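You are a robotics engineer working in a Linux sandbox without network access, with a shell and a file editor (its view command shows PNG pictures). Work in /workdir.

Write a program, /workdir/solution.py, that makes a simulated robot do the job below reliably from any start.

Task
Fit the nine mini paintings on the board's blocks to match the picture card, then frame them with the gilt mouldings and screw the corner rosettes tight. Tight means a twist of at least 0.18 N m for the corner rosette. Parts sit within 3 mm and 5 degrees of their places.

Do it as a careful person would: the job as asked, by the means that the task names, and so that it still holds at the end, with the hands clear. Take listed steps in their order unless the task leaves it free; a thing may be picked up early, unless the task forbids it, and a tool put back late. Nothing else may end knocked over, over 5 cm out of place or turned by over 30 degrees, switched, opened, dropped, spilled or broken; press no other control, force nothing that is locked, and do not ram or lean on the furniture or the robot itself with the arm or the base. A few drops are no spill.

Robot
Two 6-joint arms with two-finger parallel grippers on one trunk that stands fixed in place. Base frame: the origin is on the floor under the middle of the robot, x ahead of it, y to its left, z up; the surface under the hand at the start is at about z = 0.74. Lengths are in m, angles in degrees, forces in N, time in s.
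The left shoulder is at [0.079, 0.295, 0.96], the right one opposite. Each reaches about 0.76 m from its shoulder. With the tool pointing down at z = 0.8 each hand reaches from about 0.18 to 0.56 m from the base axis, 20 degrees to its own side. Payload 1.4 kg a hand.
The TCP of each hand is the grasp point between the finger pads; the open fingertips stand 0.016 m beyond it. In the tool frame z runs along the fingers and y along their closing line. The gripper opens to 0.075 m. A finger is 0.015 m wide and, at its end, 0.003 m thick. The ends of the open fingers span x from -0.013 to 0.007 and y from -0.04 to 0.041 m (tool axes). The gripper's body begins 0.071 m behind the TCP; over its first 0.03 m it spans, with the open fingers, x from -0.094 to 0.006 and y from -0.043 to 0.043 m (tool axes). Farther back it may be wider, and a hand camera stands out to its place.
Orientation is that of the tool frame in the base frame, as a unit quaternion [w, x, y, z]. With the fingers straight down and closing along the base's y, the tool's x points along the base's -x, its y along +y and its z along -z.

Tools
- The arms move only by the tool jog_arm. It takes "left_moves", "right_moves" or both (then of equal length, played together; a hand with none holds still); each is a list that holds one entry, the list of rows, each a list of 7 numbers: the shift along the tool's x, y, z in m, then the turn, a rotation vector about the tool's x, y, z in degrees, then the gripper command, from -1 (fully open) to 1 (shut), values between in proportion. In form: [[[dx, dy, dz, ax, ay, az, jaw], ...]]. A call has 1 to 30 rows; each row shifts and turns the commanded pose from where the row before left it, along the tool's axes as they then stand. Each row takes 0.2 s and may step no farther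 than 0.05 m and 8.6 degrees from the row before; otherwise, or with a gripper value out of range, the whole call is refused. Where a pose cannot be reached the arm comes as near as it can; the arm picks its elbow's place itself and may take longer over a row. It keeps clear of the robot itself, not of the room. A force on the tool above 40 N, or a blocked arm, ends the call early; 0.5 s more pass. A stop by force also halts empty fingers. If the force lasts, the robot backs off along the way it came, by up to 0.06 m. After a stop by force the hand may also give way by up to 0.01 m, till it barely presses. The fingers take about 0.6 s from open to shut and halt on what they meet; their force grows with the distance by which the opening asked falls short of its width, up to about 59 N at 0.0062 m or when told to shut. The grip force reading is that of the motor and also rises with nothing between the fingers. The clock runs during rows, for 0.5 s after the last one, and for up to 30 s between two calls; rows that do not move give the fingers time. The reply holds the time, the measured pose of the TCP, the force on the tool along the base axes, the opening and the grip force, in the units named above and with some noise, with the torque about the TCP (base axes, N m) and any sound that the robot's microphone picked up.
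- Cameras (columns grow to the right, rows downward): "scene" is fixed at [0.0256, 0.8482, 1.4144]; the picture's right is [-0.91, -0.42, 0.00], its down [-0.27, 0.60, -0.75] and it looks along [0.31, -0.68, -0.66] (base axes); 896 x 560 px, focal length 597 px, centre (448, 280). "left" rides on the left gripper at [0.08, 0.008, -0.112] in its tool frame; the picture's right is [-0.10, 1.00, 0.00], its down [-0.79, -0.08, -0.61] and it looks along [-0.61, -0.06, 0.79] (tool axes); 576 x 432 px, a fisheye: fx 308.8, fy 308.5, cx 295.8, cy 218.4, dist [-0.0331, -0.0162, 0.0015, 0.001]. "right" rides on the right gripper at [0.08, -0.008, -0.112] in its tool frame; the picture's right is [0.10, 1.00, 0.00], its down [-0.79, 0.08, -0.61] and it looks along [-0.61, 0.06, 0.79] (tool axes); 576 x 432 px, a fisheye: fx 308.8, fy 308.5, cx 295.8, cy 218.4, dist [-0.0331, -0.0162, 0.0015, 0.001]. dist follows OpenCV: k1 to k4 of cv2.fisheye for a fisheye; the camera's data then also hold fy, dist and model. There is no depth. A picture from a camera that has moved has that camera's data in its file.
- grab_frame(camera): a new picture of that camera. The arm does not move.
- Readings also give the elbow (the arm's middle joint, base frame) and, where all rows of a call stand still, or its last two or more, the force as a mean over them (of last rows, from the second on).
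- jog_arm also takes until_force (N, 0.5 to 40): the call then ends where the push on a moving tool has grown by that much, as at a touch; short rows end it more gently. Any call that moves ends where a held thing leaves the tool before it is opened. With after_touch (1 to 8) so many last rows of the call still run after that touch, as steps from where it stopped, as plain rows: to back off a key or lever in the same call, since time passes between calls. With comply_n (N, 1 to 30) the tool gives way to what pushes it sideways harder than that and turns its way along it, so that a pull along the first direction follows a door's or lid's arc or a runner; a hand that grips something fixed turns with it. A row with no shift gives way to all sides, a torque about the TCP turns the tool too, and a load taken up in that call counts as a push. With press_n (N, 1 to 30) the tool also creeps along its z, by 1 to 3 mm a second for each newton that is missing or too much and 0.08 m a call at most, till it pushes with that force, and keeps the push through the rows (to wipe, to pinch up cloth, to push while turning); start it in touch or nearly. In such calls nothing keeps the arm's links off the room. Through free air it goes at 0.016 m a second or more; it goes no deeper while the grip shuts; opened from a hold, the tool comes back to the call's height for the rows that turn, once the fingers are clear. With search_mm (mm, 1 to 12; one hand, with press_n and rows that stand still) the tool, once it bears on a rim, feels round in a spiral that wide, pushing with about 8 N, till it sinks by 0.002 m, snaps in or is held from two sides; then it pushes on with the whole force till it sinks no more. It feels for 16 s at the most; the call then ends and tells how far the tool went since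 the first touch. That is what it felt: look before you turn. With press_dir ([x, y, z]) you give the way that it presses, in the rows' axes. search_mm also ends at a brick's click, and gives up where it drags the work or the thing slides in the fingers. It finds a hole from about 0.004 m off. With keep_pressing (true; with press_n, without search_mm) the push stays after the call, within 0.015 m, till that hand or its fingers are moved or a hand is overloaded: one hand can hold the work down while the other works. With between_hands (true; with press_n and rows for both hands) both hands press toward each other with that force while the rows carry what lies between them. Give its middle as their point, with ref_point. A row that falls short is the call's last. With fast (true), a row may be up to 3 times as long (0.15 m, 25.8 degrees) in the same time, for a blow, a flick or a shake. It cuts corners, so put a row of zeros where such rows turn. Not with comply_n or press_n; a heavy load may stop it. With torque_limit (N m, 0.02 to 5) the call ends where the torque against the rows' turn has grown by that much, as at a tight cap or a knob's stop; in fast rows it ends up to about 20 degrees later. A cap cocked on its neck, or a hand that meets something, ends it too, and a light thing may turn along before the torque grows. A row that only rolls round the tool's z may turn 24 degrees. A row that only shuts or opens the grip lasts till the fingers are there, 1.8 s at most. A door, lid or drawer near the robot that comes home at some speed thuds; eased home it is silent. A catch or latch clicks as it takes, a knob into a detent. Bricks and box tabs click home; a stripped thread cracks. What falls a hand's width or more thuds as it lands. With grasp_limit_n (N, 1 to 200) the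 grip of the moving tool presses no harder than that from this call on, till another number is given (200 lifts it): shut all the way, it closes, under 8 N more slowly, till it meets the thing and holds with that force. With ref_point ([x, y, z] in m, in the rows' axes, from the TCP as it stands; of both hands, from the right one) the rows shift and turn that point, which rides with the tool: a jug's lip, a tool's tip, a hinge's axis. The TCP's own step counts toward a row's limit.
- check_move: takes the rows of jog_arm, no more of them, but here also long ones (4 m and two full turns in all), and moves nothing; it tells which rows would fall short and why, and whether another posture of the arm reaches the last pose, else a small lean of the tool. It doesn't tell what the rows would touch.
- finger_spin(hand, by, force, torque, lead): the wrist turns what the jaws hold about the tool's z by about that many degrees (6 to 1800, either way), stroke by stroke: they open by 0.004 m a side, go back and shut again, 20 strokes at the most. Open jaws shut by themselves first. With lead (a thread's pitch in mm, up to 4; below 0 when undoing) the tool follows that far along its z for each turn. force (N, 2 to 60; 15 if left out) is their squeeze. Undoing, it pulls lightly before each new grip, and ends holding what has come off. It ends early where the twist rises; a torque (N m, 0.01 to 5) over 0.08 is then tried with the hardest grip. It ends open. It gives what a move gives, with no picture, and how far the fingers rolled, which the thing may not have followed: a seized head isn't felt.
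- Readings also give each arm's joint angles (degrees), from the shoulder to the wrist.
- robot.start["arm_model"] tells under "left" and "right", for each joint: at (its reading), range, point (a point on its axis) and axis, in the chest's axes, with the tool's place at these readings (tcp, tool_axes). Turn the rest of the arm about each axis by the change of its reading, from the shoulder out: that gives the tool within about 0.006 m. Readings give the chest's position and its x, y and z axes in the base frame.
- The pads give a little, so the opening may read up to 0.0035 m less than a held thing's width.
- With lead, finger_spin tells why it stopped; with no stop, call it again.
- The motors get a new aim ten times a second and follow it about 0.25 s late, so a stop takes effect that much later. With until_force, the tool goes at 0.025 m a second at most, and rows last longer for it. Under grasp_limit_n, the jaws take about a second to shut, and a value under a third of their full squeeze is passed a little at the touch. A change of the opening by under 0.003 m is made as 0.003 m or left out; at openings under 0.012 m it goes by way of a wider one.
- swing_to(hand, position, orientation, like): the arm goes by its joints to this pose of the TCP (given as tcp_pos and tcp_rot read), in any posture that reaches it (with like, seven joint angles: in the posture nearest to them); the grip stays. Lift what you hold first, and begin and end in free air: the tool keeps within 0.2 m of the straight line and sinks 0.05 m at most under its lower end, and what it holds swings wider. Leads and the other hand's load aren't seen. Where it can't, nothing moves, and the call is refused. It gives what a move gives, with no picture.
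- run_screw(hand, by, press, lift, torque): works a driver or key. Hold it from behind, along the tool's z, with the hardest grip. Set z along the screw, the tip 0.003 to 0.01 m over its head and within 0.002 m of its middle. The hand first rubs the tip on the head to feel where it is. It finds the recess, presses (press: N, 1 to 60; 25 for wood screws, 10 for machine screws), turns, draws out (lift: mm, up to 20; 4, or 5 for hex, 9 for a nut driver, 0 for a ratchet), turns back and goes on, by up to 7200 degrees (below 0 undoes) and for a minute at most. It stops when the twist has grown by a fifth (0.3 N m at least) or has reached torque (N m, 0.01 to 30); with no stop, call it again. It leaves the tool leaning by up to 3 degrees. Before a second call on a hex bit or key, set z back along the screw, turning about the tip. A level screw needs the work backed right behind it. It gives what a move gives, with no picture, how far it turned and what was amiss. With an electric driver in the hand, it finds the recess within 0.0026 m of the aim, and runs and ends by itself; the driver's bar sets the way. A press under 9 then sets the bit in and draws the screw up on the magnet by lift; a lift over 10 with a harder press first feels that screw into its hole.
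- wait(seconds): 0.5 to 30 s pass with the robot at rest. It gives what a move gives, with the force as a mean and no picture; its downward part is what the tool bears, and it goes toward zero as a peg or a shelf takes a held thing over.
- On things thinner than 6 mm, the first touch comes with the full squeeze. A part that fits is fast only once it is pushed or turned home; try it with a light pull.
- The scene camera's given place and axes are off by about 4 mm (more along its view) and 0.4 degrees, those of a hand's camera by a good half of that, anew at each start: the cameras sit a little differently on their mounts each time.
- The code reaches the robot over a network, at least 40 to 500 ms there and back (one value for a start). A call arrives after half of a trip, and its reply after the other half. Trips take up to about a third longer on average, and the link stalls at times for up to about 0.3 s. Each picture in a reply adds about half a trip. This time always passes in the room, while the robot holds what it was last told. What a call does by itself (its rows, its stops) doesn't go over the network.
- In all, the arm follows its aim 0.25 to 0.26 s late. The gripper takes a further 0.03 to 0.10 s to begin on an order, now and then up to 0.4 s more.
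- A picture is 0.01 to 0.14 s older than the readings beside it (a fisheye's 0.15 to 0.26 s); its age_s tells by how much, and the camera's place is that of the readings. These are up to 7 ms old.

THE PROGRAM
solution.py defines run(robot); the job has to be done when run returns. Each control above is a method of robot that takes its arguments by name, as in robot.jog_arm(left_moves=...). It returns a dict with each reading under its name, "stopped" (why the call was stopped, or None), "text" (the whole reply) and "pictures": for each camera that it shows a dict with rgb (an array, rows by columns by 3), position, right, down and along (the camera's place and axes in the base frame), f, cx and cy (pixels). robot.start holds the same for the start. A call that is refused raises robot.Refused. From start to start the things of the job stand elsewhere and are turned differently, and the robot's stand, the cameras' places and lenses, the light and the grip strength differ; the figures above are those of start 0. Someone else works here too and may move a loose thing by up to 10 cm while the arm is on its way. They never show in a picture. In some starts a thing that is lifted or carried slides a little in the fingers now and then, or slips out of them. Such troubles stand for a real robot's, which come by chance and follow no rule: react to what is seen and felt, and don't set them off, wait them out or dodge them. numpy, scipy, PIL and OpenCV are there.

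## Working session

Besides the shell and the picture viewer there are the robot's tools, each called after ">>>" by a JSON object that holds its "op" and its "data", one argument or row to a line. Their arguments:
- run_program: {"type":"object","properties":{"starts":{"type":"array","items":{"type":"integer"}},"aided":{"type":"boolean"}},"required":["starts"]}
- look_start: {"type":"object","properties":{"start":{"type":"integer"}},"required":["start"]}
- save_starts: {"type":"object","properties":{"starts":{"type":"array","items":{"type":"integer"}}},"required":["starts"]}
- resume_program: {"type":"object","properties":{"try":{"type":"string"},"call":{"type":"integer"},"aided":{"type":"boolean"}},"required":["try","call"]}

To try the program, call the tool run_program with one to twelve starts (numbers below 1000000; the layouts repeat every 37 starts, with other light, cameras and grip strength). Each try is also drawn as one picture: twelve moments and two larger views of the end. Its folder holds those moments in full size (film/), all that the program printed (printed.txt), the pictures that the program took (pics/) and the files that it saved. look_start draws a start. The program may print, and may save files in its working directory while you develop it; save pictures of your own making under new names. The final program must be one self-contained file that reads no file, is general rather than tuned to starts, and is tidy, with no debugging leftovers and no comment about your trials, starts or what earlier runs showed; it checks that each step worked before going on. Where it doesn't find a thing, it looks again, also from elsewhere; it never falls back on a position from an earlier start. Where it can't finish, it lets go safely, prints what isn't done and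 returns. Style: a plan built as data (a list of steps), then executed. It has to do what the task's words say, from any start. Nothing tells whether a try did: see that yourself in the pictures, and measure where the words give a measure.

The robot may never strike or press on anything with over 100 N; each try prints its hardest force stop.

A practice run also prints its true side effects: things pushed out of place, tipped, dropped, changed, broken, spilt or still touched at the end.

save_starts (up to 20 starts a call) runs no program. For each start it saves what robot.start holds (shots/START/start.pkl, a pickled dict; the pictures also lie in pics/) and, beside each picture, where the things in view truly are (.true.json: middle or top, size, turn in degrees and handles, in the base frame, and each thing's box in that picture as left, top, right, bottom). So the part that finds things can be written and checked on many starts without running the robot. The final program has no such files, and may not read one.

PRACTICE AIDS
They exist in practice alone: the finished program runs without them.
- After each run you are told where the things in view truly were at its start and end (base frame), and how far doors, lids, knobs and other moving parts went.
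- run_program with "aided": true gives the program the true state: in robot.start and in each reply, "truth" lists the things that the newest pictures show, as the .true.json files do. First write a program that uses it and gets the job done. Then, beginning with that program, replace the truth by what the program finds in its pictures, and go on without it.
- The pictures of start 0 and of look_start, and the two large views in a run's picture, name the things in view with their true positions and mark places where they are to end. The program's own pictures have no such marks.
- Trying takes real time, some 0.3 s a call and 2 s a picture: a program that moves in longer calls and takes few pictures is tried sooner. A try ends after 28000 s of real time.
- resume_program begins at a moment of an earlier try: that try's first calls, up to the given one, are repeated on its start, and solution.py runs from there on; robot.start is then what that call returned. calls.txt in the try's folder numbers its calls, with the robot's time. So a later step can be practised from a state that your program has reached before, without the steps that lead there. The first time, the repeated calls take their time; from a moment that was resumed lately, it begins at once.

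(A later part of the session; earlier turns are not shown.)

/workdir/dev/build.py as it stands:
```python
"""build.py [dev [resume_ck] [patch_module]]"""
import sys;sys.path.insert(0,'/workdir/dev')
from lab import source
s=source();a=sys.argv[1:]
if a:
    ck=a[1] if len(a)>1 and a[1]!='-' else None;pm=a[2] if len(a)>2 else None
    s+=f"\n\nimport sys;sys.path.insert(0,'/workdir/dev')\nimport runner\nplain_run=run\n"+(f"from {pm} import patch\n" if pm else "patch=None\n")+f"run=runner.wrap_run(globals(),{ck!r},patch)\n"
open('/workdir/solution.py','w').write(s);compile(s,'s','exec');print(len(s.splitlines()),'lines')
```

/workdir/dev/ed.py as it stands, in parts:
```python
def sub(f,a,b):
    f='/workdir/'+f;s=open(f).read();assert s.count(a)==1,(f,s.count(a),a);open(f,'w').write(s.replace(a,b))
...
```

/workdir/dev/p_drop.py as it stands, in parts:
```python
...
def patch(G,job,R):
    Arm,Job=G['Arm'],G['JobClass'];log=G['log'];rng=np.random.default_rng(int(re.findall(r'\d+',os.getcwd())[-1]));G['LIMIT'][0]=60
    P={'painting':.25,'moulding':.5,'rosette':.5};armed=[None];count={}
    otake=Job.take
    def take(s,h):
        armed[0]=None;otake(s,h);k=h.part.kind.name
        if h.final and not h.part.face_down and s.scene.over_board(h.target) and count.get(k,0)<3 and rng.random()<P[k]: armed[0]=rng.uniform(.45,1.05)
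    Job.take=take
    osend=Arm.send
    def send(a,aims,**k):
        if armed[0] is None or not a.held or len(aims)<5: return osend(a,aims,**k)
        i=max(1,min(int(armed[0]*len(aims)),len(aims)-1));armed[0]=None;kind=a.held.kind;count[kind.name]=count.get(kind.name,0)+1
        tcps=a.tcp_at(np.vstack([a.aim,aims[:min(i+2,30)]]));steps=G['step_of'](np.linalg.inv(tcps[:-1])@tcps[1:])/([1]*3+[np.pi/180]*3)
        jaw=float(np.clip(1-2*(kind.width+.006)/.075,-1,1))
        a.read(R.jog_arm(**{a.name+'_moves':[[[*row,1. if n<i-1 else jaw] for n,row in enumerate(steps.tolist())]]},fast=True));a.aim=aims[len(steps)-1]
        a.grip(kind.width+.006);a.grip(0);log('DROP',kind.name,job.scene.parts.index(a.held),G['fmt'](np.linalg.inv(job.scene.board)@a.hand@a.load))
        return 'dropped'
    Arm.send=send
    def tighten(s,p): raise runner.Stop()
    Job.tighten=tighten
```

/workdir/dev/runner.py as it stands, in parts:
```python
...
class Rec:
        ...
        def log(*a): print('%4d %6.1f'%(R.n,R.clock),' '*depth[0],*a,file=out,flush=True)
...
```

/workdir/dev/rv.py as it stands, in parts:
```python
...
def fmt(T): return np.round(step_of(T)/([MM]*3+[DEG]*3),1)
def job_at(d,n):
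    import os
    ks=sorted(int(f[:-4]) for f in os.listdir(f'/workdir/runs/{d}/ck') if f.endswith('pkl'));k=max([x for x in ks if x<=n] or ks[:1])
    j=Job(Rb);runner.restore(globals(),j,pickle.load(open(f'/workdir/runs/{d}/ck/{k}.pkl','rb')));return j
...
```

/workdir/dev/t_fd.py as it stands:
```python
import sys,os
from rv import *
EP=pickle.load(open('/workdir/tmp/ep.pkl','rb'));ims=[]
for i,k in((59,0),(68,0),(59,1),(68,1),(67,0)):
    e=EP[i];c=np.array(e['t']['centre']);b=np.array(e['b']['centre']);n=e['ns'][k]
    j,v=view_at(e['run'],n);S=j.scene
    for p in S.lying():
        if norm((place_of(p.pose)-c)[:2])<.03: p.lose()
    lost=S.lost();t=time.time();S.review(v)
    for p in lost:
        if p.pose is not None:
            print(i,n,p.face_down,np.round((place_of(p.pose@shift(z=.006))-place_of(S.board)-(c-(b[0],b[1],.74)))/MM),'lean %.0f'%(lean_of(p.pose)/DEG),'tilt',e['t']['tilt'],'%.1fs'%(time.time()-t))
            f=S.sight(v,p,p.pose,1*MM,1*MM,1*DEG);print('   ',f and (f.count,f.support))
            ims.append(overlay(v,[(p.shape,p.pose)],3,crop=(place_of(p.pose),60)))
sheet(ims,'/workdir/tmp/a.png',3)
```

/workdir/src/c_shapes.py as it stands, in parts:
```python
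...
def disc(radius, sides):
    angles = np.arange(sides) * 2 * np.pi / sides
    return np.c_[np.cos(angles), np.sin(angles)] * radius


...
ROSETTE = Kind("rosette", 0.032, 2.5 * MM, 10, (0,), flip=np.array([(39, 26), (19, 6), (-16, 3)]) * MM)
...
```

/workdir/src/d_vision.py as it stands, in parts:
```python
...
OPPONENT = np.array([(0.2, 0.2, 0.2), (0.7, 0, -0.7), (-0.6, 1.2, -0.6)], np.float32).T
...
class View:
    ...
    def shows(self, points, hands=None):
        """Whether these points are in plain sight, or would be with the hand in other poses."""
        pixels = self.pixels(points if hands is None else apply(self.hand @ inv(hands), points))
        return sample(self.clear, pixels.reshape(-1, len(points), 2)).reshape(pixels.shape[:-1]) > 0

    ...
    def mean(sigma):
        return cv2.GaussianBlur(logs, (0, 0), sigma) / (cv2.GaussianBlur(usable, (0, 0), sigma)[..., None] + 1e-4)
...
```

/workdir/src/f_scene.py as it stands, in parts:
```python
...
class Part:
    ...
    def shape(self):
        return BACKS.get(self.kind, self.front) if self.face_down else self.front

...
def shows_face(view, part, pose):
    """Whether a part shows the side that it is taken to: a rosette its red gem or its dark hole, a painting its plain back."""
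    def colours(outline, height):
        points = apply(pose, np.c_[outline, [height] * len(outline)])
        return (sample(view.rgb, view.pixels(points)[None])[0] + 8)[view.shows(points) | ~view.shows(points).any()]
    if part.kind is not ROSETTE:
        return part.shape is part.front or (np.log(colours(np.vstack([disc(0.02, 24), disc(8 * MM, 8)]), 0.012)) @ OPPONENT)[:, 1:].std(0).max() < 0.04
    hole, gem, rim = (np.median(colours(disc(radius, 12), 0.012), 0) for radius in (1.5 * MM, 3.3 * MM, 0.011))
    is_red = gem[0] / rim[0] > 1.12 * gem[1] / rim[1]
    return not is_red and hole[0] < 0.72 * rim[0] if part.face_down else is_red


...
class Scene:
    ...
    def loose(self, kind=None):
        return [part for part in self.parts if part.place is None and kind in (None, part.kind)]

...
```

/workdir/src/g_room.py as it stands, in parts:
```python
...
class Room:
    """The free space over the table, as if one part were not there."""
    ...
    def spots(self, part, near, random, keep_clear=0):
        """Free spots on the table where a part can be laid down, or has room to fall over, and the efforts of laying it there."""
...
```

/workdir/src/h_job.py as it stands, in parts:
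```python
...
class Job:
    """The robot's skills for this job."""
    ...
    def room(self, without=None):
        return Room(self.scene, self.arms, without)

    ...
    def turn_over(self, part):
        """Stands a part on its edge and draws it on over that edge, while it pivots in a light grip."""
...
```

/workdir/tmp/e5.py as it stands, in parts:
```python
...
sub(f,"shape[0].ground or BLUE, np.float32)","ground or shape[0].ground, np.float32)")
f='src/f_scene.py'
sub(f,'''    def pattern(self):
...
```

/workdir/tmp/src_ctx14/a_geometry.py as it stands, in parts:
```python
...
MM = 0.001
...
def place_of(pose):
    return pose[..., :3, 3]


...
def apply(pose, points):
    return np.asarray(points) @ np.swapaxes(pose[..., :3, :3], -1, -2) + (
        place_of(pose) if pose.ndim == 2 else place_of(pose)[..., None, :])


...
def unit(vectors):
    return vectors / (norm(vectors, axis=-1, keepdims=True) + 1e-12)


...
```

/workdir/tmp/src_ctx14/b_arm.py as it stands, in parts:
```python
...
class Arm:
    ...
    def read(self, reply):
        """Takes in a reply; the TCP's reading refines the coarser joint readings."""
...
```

View /workdir/tmp/a.png

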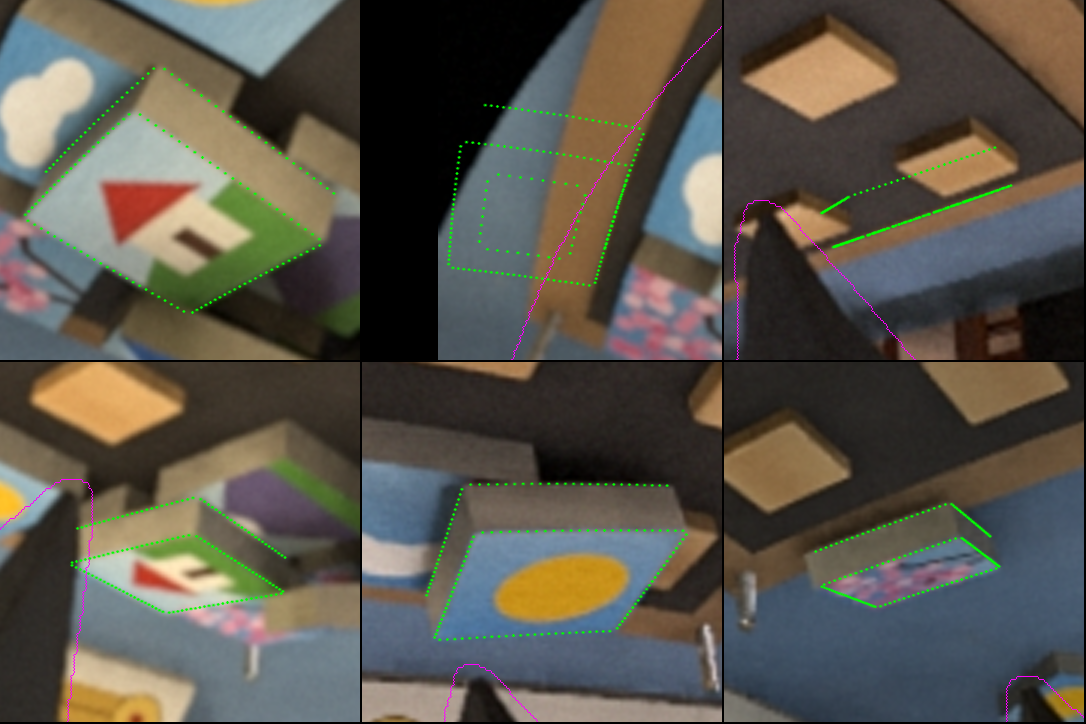

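```bash
cd /workdir; cat src/d_vision.py; cat dev/ed.py
```

```text
# --------------------------------------------------------------------------------------- vision

OPPONENT = np.array([(0.2, 0.2, 0.2), (0.7, 0, -0.7), (-0.6, 1.2, -0.6)], np.float32).T


@dataclass
class Fit:
    """A pose found in a picture, its covariance, and the number and share of edges that bear it out."""
    pose: np.ndarray
    covariance: np.ndarray
    count: int
    support: float


class View:
    """One picture of a hand camera, with the arm's state at that moment."""

    def __init__(self, arm, picture):
        self.arm, self.joints, self.lens = arm, arm.joints.copy(), picture
        self.rgb = cv2.GaussianBlur(picture["rgb"].astype(np.float32), (0, 0), 0.6)
        rows, columns = np.indices(self.rgb.shape[:2])
        self.clear = (np.hypot((columns - picture["cx"]) / picture["f"], (rows - picture["cy"]) / picture["fy"]) < 0.93
                      ).astype(np.uint8)
        for points in (finger_points(arm.gap, 1), finger_points(arm.gap, -1), palm_points(arm.gap)):
            self.clear = self.without([apply(self.hand, points)])

    @property
    def hand(self):
        return self.arm.hand_at(self.joints)

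    @property
    def camera(self):
        return self.hand @ self.arm.mount()

    def pixels(self, points):
        x, y, z = np.moveaxis(apply(inv(self.camera), points), -1, 0)
        off_axis = np.hypot(x, y) + 1e-12
        angle = np.minimum(np.arctan2(off_axis, z), 1.4)
        scale = angle * np.polyval([*self.lens["dist"][::-1], 1], angle ** 2) / off_axis
        return np.stack([self.lens["f"] * x * scale + self.lens["cx"], self.lens["fy"] * y * scale + self.lens["cy"]], -1)

    def without(self, bodies):
        """The mask of usable pixels, less those that the hulls of these sets of points cover."""
        clear = self.clear.copy()
        for points in bodies:
            corners = points[cv2.convexHull(self.pixels(points).astype(np.float32), returnPoints=False)[:, 0]]
            border = np.linspace(corners, np.roll(corners, -1, 0), 8, axis=1).reshape(-1, 3)
            border = np.round(self.pixels(border)).astype(np.int32)
            cv2.polylines(cv2.fillPoly(clear, [border], 0), [border], True, 0, 5)
        return clear

    def shows(self, points, hands=None):
        """Whether these points are in plain sight, or would be with the hand in other poses."""
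        pixels = self.pixels(points if hands is None else apply(self.hand @ inv(hands), points))
        return sample(self.clear, pixels.reshape(-1, len(points), 2)).reshape(pixels.shape[:-1]) > 0

    def steepness(self, pose):
        """The sine of the angle at which the camera looks down on a place."""
        return unit(place_of(self.camera) - place_of(pose))[2]

    def flatten(self, plane, half, grain, clear=None):
        """The picture as it falls on a plane (columns along its x, rows along its y), and where it is usable."""
        steps = [np.arange(-round(h / grain), round(h / grain) + 1) * grain for h in np.broadcast_to(half, 2)]
        x, y = np.meshgrid(*steps)
        pixels = self.pixels(apply(plane, np.stack([x, y, 0 * x], -1)))
        return sample(self.rgb, pixels), sample(self.clear if clear is None else clear, pixels).astype(np.float32)


def sample(image, pixels):
    return cv2.remap(image, pixels.astype(np.float32), None, cv2.INTER_LINEAR)


def contrasts(rgb, usable, width):
    """Local colour contrast: it hardly depends on exposure, colour cast or shade."""
    def mean(sigma):
        return cv2.GaussianBlur(logs, (0, 0), sigma) / (cv2.GaussianBlur(usable, (0, 0), sigma)[..., None] + 1e-4)
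    logs = np.log(rgb + 8) @ OPPONENT * usable[..., None]
    contrast = 5 * (mean(0.6) - mean(width))
    return contrast / np.sqrt(1 + (contrast ** 2).sum(-1, keepdims=True)) * usable[..., None]


class Pattern:
    """What a thing looks like from above, for finding it roughly anywhere on a plane."""

    def __init__(self, shape, grain, width, ground=None):
        self.outline, self.grain, self.width = shape[0].outline, grain, width
        self.reach = int(norm(shape[0].outline, axis=1).max() / grain + 2 * width)
        size = 8 * self.reach + 1
        rgb, self.footprint = np.full((size, size, 3), ground or shape[0].ground, np.float32), np.zeros((size, size), np.float32)
        for prism in shape:
            corners = np.round(prism.outline / grain * 4).astype(np.int32) + 4 * self.reach
            cv2.fillPoly(self.footprint, [corners], 1)
            if prism.ground:
                cv2.fillPoly(rgb, [corners], prism.colour)
            else:
                warp = cv2.getAffineTransform(np.float32(box(0.5, None, 0.5, 0.5)[:3] * (len(prism.colour) - 1)), np.float32(corners[:3]))
                cv2.warpAffine(prism.colour, warp, (size, size), rgb, borderMode=cv2.BORDER_TRANSPARENT)
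        rgb = cv2.GaussianBlur(rgb, (0, 0), 1.5)[::4, ::4]
        self.footprint = cv2.dilate(self.footprint[::4, ::4], np.ones((2 * int(width) + 1,) * 2))
        self.contrasts = contrasts(rgb, np.ones_like(self.footprint), width) * self.footprint[..., None]

    def turned(self, yaw):
        warp = cv2.getRotationMatrix2D((self.reach, self.reach), -yaw / DEG, 1)
        return [cv2.warpAffine(layer, warp, self.footprint.shape) for layer in (self.contrasts, self.footprint)]


def search(view, patterns, plane, half, yaws, most=1, clear=None):
    """The best matches of each pattern on a plane: (score up to 1, pattern's index, pose on the plane)."""
    grain, reach = patterns[0].grain, patterns[0].reach
    seen = contrasts(*view.flatten(plane, np.add(half, reach * grain), grain, clear), patterns[0].width)
    scores = np.zeros((len(patterns), len(yaws), seen.shape[0] - 2 * reach, seen.shape[1] - 2 * reach), np.float32)
    for k, yaw in enumerate(yaws):
        turned = [pattern.turned(yaw) for pattern in patterns]
        energy = cv2.matchTemplate((seen ** 2).sum(-1), turned[0][1], cv2.TM_CCORR)
        for index, (wanted, _) in enumerate(turned):
            scores[index, k] = 2 * cv2.matchTemplate(seen, wanted, cv2.TM_CCORR) / (energy + (wanted ** 2).sum())
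    matches = []
    for index, score in enumerate(scores):
        best = score.max(0)
        for _ in range(most):
            row, column = np.unravel_index(best.argmax(), best.shape)
            x, y = (np.array([column, row]) - np.array(best.shape[::-1]) // 2) * grain
            pose = upright(x, y, 0, yaws[score[:, row, column].argmax()])
            matches.append((float(best[row, column]), index, plane @ pose))
            taken = 1.8 * patterns[index].outline @ pose[:2, :2].T / grain + (column, row)
            cv2.fillPoly(best, [np.round(taken).astype(np.int32)], -1)
    return sorted(matches, key=lambda match: -match[0])


def visible_edges(shape, eye):
    """Edge points that an eye sees, their outward directions and the colour steps across them (0: any)."""
    edges = []
    for index, prism in enumerate(shape):
        points, outward, sides = prism.rim
        bottoms, tops, dark = (np.broadcast_to(value, len(prism.outline))[sides] for value in (prism.bottom, prism.top, prism.dark_sides))
        facing = ((eye[:2] - points) * outward[:, :2]).sum(1) > 0
        steps, shown = 0 * outward, sides >= 0
        if prism.ground:
            change = np.log(np.broadcast_to(np.add(prism.ground, 8), (len(prism.outline), 3))[sides] / np.add(prism.colour, 8))
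            steps, shown = change - 0.7 * change.mean(1, keepdims=True), change.any(1)
            steps /= (steps * change).sum(1, keepdims=True) + 1e-9
        for heights, chosen in ((np.where(facing, bottoms, tops), shown), (tops, shown & facing & dark)):
            edges.append(np.c_[points, heights, outward, steps, [index] * len(points)][chosen])
    edges = np.vstack(edges)
    for index, prism in enumerate(shape):
        below = np.flatnonzero((edges[:, 2] < np.min(prism.top) - 0.5 * MM) & (edges[:, 9] != index) & np.less(prism.bottom, prism.top).all())
        points = edges[below, :3]
        through = points + (eye - points) * ((np.min(prism.top) - points[:, 2:]) / (eye[2] - points[:, 2:]))
        edges = np.delete(edges, below[prism.covers(np.linspace(points, through, 4)[1:, :, :2], 1.5 * MM).any(0)], 0)
    return np.split(edges[:, :9], 3, axis=1)


class Probes:
    """The picture along short lines across the edges of a shape at a supposed pose."""

    def __init__(self, view, shape, pose, clear, length):
        points, outward, steps = visible_edges(shape, apply(inv(pose), place_of(view.camera)))
        pixels = view.pixels(apply(pose, points))
        along, out = (view.pixels(apply(pose, points + 1e-4 * way)) - pixels for way in (np.cross((0, 0, 1), outward), outward))
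        across = unit(along[:, ::-1] * (1, -1))
        across *= np.sign((across * out).sum(1))[:, None]
        self.tolerance = np.hypot(1, 0.5 * MM * (across * out).sum(1) / 1e-4)
        self.offsets = np.arange(-length, length + 0.25, 0.5)
        lines = pixels[:, None] + across[:, None] * np.arange(-length - 2, length + 2.25, 0.5)[:, None]
        colours, usable = sample(view.rgb, lines) + 8, sample(clear, lines)
        usable = usable[:, 2:-6] * usable[:, 6:-2]
        self.slopes = np.stack([((view.pixels(apply(pose @ motion(1e-6 * way), points)) - pixels) * across).sum(1) / 1e-6
                                for way in np.eye(6)], 1)
        change = np.log(colours[:, 8:] / colours[:, :-8])
        signed = steps.any(1)[:, None]
        strength = np.where(signed, 2 * (change * steps[:, None]).sum(-1), 5 * norm(change @ OPPONENT, axis=-1) - 0.2)
        self.strength = np.tanh(np.maximum(strength, 0)) * usable
        self.rise = colours[:, 6:-2] - colours[:, 2:-6]
        self.weights = np.where(signed[..., None], steps[:, None], change @ OPPONENT @ OPPONENT.T) / (colours[:, 8:] + colours[:, :-8])
        self.usable = usable[:, len(self.offsets) // 2] > 0

    def score(self, steps):
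        """How well the edges would agree with the picture after each of these small motions."""
        index = np.clip(np.round(2 * (steps @ self.slopes.T - self.offsets[0])), 0, len(self.offsets) - 1).astype(int)
        return self.strength[np.arange(len(self.slopes)), index].sum(1)

    def nearest(self, window):
        """The offset of the edge nearest to each line's middle, in pixels, and its strength."""
        lines = np.arange(len(self.slopes))
        peak = (self.strength * np.exp(-(self.offsets / window) ** 2 / 2)).argmax(1)
        rise = np.maximum((self.rise * self.weights[lines, peak][:, None]).sum(-1), 0) ** 2
        offset = self.offsets[peak]
        for _ in range(4):
            near = rise * np.exp(-((self.offsets - offset[:, None]) / 1.5) ** 2 / 2) + 1e-12
            offset = near @ self.offsets / near.sum(1)
        return offset, self.strength[lines, peak] * self.usable


def fit(view, shape, guess, spread, clear=None):
    """Fits the edges of a lying shape to a picture. Spread says how far off the guess may be:
    sideways, in height (which moves a thing along the line of sight), in lean and in yaw."""
    basis = np.diag(np.array(spread)[[0, 0, 1, 2, 2, 3]])
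    sight = unit(apply(inv(guess), place_of(view.camera)))
    basis[:3, 2] = sight / max(sight[2], 0.5) * spread[1]
    return fit_within(view, shape, guess, basis, view.clear if clear is None else clear)


def fit_held(view, shape, load, slide, sink, swing):
    """Fits a shape that the fingers hold: it may have slid and sunk between them, and swung about their closing line."""
    pitch = np.arctan2(load[0, 2], load[2, 2])
    heading = np.round(yaw_of(turn(Y, -pitch) @ load) / QUARTER) * QUARTER
    load = shift(load[0, 3], 0, load[2, 3]) @ turn(Y, pitch) @ turn(Z, heading)
    pinch = inv(load) @ shift(z=PINCH)
    axes = pinch[:3, :3]
    basis = np.block([[axes, np.cross(place_of(pinch), axes.T).T], [0 * axes, axes]])
    return fit_within(view, shape, view.hand @ load, basis * (slide, 0.4 * MM, sink, 0.4 * DEG, swing, 0.4 * DEG), view.clear)


def track_held(view, kind, shape, load):
    """Follows a held part from its last pose. It takes clear edges to show that it has moved far, or that a painting
    has risen in the fingers: any line behind a painting may pass for its far edge."""
    def worth(found):
        return found.support - 0.05 * (kind is PAINTING) * max(0, (inv(load) - inv(found.pose) @ view.hand)[2, 3] / MM)
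    swing = (1 if kind is MOULDING else 3) * DEG
    found = fit_held(view, shape, load, 1.5 * MM, 1 * MM, swing)
    if found.support < 0.95 and kind is PAINTING:
        found = max(found, fit_held(view, shape, load, 1.5 * MM, 1e-5, swing), key=worth)
    if found.support < 0.85:
        moved = fit_held(view, shape, load, 6 * MM, 3.5 * MM, 12 * DEG)
        moved = fit_held(view, shape, inv(view.hand) @ moved.pose, 1.5 * MM, 1 * MM, 3 * DEG)
        found = moved if worth(moved) > max(0.85, found.support + 0.1) else found
    return found


def fit_within(view, shape, guess, basis, clear):
    """Fits a shape's edges to a picture; the basis holds the likely errors of the guess as its columns."""
    prior = inv(basis @ basis.T)
    probes, step = Probes(view, shape, guess, clear, 20), np.zeros(6)
    if probes.usable.sum() < 8:
        return Fit(guess, inv(prior), 0, 0.0)
    draws = np.vstack([np.random.default_rng(0).normal(size=(400, 6)), np.kron(np.linspace(-2, 2, 16)[:, None], np.eye(6))])
    for scale in (1, 1, 0.6, 0.4, 0.25, 0.15):
        steps = np.vstack([step, step + scale * draws @ basis.T])
        step = steps[(probes.score(steps) - 0.01 * probes.usable.sum() * ((steps @ prior) * steps).sum(1)).argmax()]
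        draws = np.roll(draws, 1, axis=1)
    pose = guess @ motion(step)
    for window in (4, 3, 2, 1.5, 1.5, 1.5):
        probes = Probes(view, shape, pose, clear, 8)
        offset, strength = probes.nearest(window)
        drift, step = step_of(inv(guess) @ pose), np.zeros(6)
        for _ in range(3):
            weights = strength ** 2 / (1 + ((offset - probes.slopes @ step) / (0.4 * window)) ** 2) ** 2
            covariance = inv(probes.slopes.T * weights @ probes.slopes + prior)
            step = covariance @ (probes.slopes.T * weights @ offset - prior @ drift)
        pose = pose @ motion(step)
    count = int(((abs(offset - probes.slopes @ step) < probes.tolerance) & (strength > 0.4)).sum())
    return Fit(pose, covariance, count, count / max(probes.usable.sum(), 1))


def likeness(view, pose, arts):
    """How like each artwork (rows) a painting's face is, turned by each number of quarters (columns)."""
    def features(rgb):
        logs = cv2.GaussianBlur(np.log(rgb[3:-3, 3:-3] + 8) @ OPPONENT, (0, 0), 1.2)[seen]
        return unit((logs - logs.mean(0)).ravel())
    face, usable = view.flatten(pose @ shift(z=0.012), 0.025, 0.05 / (len(arts[0]) - 1))
    seen = usable[3:-3, 3:-3] > 0
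    if seen.mean() < 0.6:
        return np.zeros((len(arts), 4))
    return np.array([[features(np.rot90(art, -quarters)) for quarters in range(4)] for art in arts]) @ features(face)
def sub(f,a,b):
    f='/workdir/'+f;s=open(f).read();assert s.count(a)==1,(f,s.count(a),a);open(f,'w').write(s.replace(a,b))
def span(f,a,b,new):
    """replace from the start of a up to (not including) b; b None = end"""
    f='/workdir/'+f;s=open(f).read();assert s.count(a)==1,(f,s.count(a),a);i=s.index(a);j=len(s) if b is None else s.index(b,i+1);open(f,'w').write(s[:i]+new+s[j:])
```

```bash
cd /workdir/dev; python - <<'E'
from ed import *
sub('src/f_scene.py','''    if part.kind is not ROSETTE:
        return part.shape is part.front or (np.log(colours(np.vstack([disc(0.02, 24), disc(8 * MM, 8)]), 0.012)) @ OPPONENT)[:, 1:].std(0).max() < 0.04
''','''    if part.kind is not ROSETTE:
        in_sight = view.shows(apply(pose, part.shape[0].hull)).mean() > 0.75 and unit(place_of(inv(pose) @ view.camera))[Z] > 0.4
        hues = (np.log(colours(np.vstack([disc(0.02, 24), disc(8 * MM, 8)]), 0.012)) @ OPPONENT)[:, 1:]
        return part.shape is part.front or in_sight and hues.std(0).max() < 0.04
''')
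E
python t_fd.py
cat > t_flip.py <<'E'
import sys,os
from rv import *
class Halt(Exception): pass
for run,n in (('051_start3716',450),('050_start3704',300),('050_start3707',300)):
  for idx in (9,11,13,15,10,12,8):
    j=job_at(run,n);S=j.scene;p=S.parts[idx]
    if p.place is not None or p.pose is None: continue
    p.face_down=True
    def take(h): print(run,idx,p.kind.name,'hop',h.arm.name,'e%.1f'%h.effort,h.final,np.round(place_of(h.source),2),np.round(place_of(h.target),2),'grasp',fmt(h.grasp));raise Halt
    def push(*a): print(run,idx,'push');raise Halt
    j.take=take;j.push=push
    osp=Room.spots
    t=time.time()
    try: j.turn_over(p)
    except Halt: pass
    except Setback as e: print(run,idx,p.kind.name,e)
    sp,ef=j.room(p).spots(p,p.pose,j.random);print('    spots',len(sp),'finite',np.isfinite(ef).any((1,2)).sum(),'%.1fs'%(time.time()-t))
E
python t_flip.py
```

```text
59 531 False [ 41. -43. -10.] lean 1 tilt 18 14.0s
    (138, np.float64(0.92))
59 533 False [ 43. -41. -12.] lean 0 tilt 18 12.7s
    (125, np.float64(0.9057971014492754))
68 284 False [-0.  0.  1.] lean 8 tilt 8 1.7s
    (140, np.float64(0.9333333333333333))
67 138 False [ 3. 12. -7.] lean 19 tilt 19 2.1s
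    (111, np.float64(0.9652173913043478))
051_start3716 9 moulding hop right e3.2 False [ 0.4 -0.2  0.7] [ 0.5 -0.3  0.7] grasp [ 55.5   0.    7.    0.  -10.    0. ]
    spots 500 finite 494 1.6s
051_start3716 11 moulding hop right e1.6 True [ 0.6 -0.1  0.7] [ 0.5 -0.4  0.7] grasp [-78.7   0.    7.3 -39.    0.  175.7]
    spots 500 finite 494 1.6s
051_start3716 13 moulding hop right e3.4 False [ 0.4 -0.2  0.7] [ 0.5 -0.4  0.7] grasp [-54.5   0.    7.    0.  -10.    0. ]
    spots 500 finite 494 1.6s
051_start3716 15 moulding hop right e3.6 False [ 0.4 -0.1  0.7] [ 0.5 -0.4  0.7] grasp [ 54.5  -0.    7.   15.7  -0.  179.3]
    spots 500 finite 494 1.7s
051_start3716 10 rosette hop right e0.6 True [ 0.4 -0.3  0.7] [ 0.4 -0.3  0.7] grasp [-1.3  0.   2.8  0.  25.   0. ]
    spots 500 finite 314 0.3s
051_start3716 12 rosette hop right e0.5 True [ 0.3 -0.4  0.7] [ 0.4 -0.4  0.7] grasp [-1.3  0.   2.8  0.  25.   0. ]
    spots 500 finite 316 0.4s
050_start3704 9 moulding hop right e8.9 False [ 0.6 -0.3  0.7] [0.5 0.3 0.7] grasp [-52.8   0.    8.    0.  -47.    0. ]
    spots 72 finite 53 0.3s
050_start3704 11 moulding hop right e8.4 False [ 0.5 -0.4  0.7] [0.4 0.2 0.7] grasp [ 52.8  -0.    8.   71.8  -0.  165.1]
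    spots 95 finite 72 0.3s
050_start3704 13 moulding hop left e4.8 True [ 0.5 -0.2  0.7] [0.5 0.2 0.7] grasp [78.7  0.   7.3  0.  25.   0. ]
    spots 72 finite 53 0.3s
050_start3704 15 moulding hop left e1.7 True [ 0.4 -0.2  0.7] [0.5 0.2 0.7] grasp [-78.7   0.    7.3 -39.    0.  175.7]
    spots 94 finite 75 0.3s
050_start3704 10 rosette hop right e0.7 True [ 0.4 -0.3  0.7] [ 0.6 -0.1  0.7] grasp [-1.3  0.   2.8  0.  25.   0. ]
    spots 500 finite 276 0.3s
050_start3704 12 rosette hop right e0.5 True [ 0.4 -0.3  0.7] [ 0.3 -0.3  0.7] grasp [-1.3  0.   2.8  0.  25.   0. ]
    spots 500 finite 279 0.3s
050_start3704 8 push
    spots 400 finite 400 1.3s
050_start3707 9 moulding hop right e5.0 False [ 0.5 -0.2  0.7] [0.3 0.3 0.7] grasp [-53.1   0.    7.7   0.  -40.    0. ]
    spots 74 finite 73 0.6s
050_start3707 11 moulding hop right e5.5 False [ 0.5 -0.4  0.7] [0.3 0.3 0.7] grasp [ 53.1  -0.    7.7  61.6  -0.  169.1]
    spots 94 finite 93 0.4s
050_start3707 13 moulding hop right e4.9 False [ 0.4 -0.2  0.7] [0.3 0.3 0.7] grasp [ 53.1  -0.    7.7  61.6  -0.  169.1]
    spots 74 finite 73 0.4s
050_start3707 15 moulding hop right e5.2 False [ 0.4 -0.3  0.7] [0.3 0.3 0.7] grasp [ 53.1  -0.    7.7  61.6  -0.  169.1]
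    spots 74 finite 73 0.4s
050_start3707 10 rosette hop right e0.6 True [ 0.5 -0.3  0.7] [ 0.6 -0.4  0.7] grasp [-1.3  0.   2.8  0.  25.   0. ]
    spots 500 finite 316 0.3s
050_start3707 12 rosette hop right e3.7 False [ 0.6 -0.2  0.7] [0.3 0.2 0.7] grasp [  1.5   0.    2.9   0.  -30.    0. ]
    spots 500 finite 314 0.3s
050_start3707 8 painting hop left e0.5 True [0.4 0.4 0.7] [0.4 0.4 0.7] grasp [ -0.   -1.3   3.3 -19.6  19.6  88.4]
    spots 490 finite 490 0.9s
```

```bash
cd /workdir; python - <<'E'
s=open('dev/p_drop.py').read()
s=s.replace("G['LIMIT'][0]=60","G['LIMIT'][0]=36;start=int(re.findall(r'\\d+',os.getcwd())[-1])")
s=s.replace("    def tighten(s,p)","""    if start%3==0:
        olay=Job.lay_moulding;did=[]
        def lay(s,place):
            if not did:
                did.append(1);P0=dict(P);P.update(moulding=0)
                try: log('FLIP ON PURPOSE');s.turn_over(next(p for p in s.scene.loose(G['MOULDING']) if p.pose is not None))
                finally: P.update(P0)
                raise G['Setback']('flipped on purpose')
            return olay(s,place)
        Job.lay_moulding=lay
    def tighten(s,p)""")
s=s.replace("P={'painting':.25,'moulding':.5,'rosette':.5}","P={'painting':.15,'moulding':.4,'rosette':.4}").replace("count.get(k,0)<3","count.get(k,0)<2")
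open('dev/p_drop.py','w').write(s)
E
cp -r src tmp/src_ctx15; python dev/build.py dev - p_drop
```

```text
2232 lines
```

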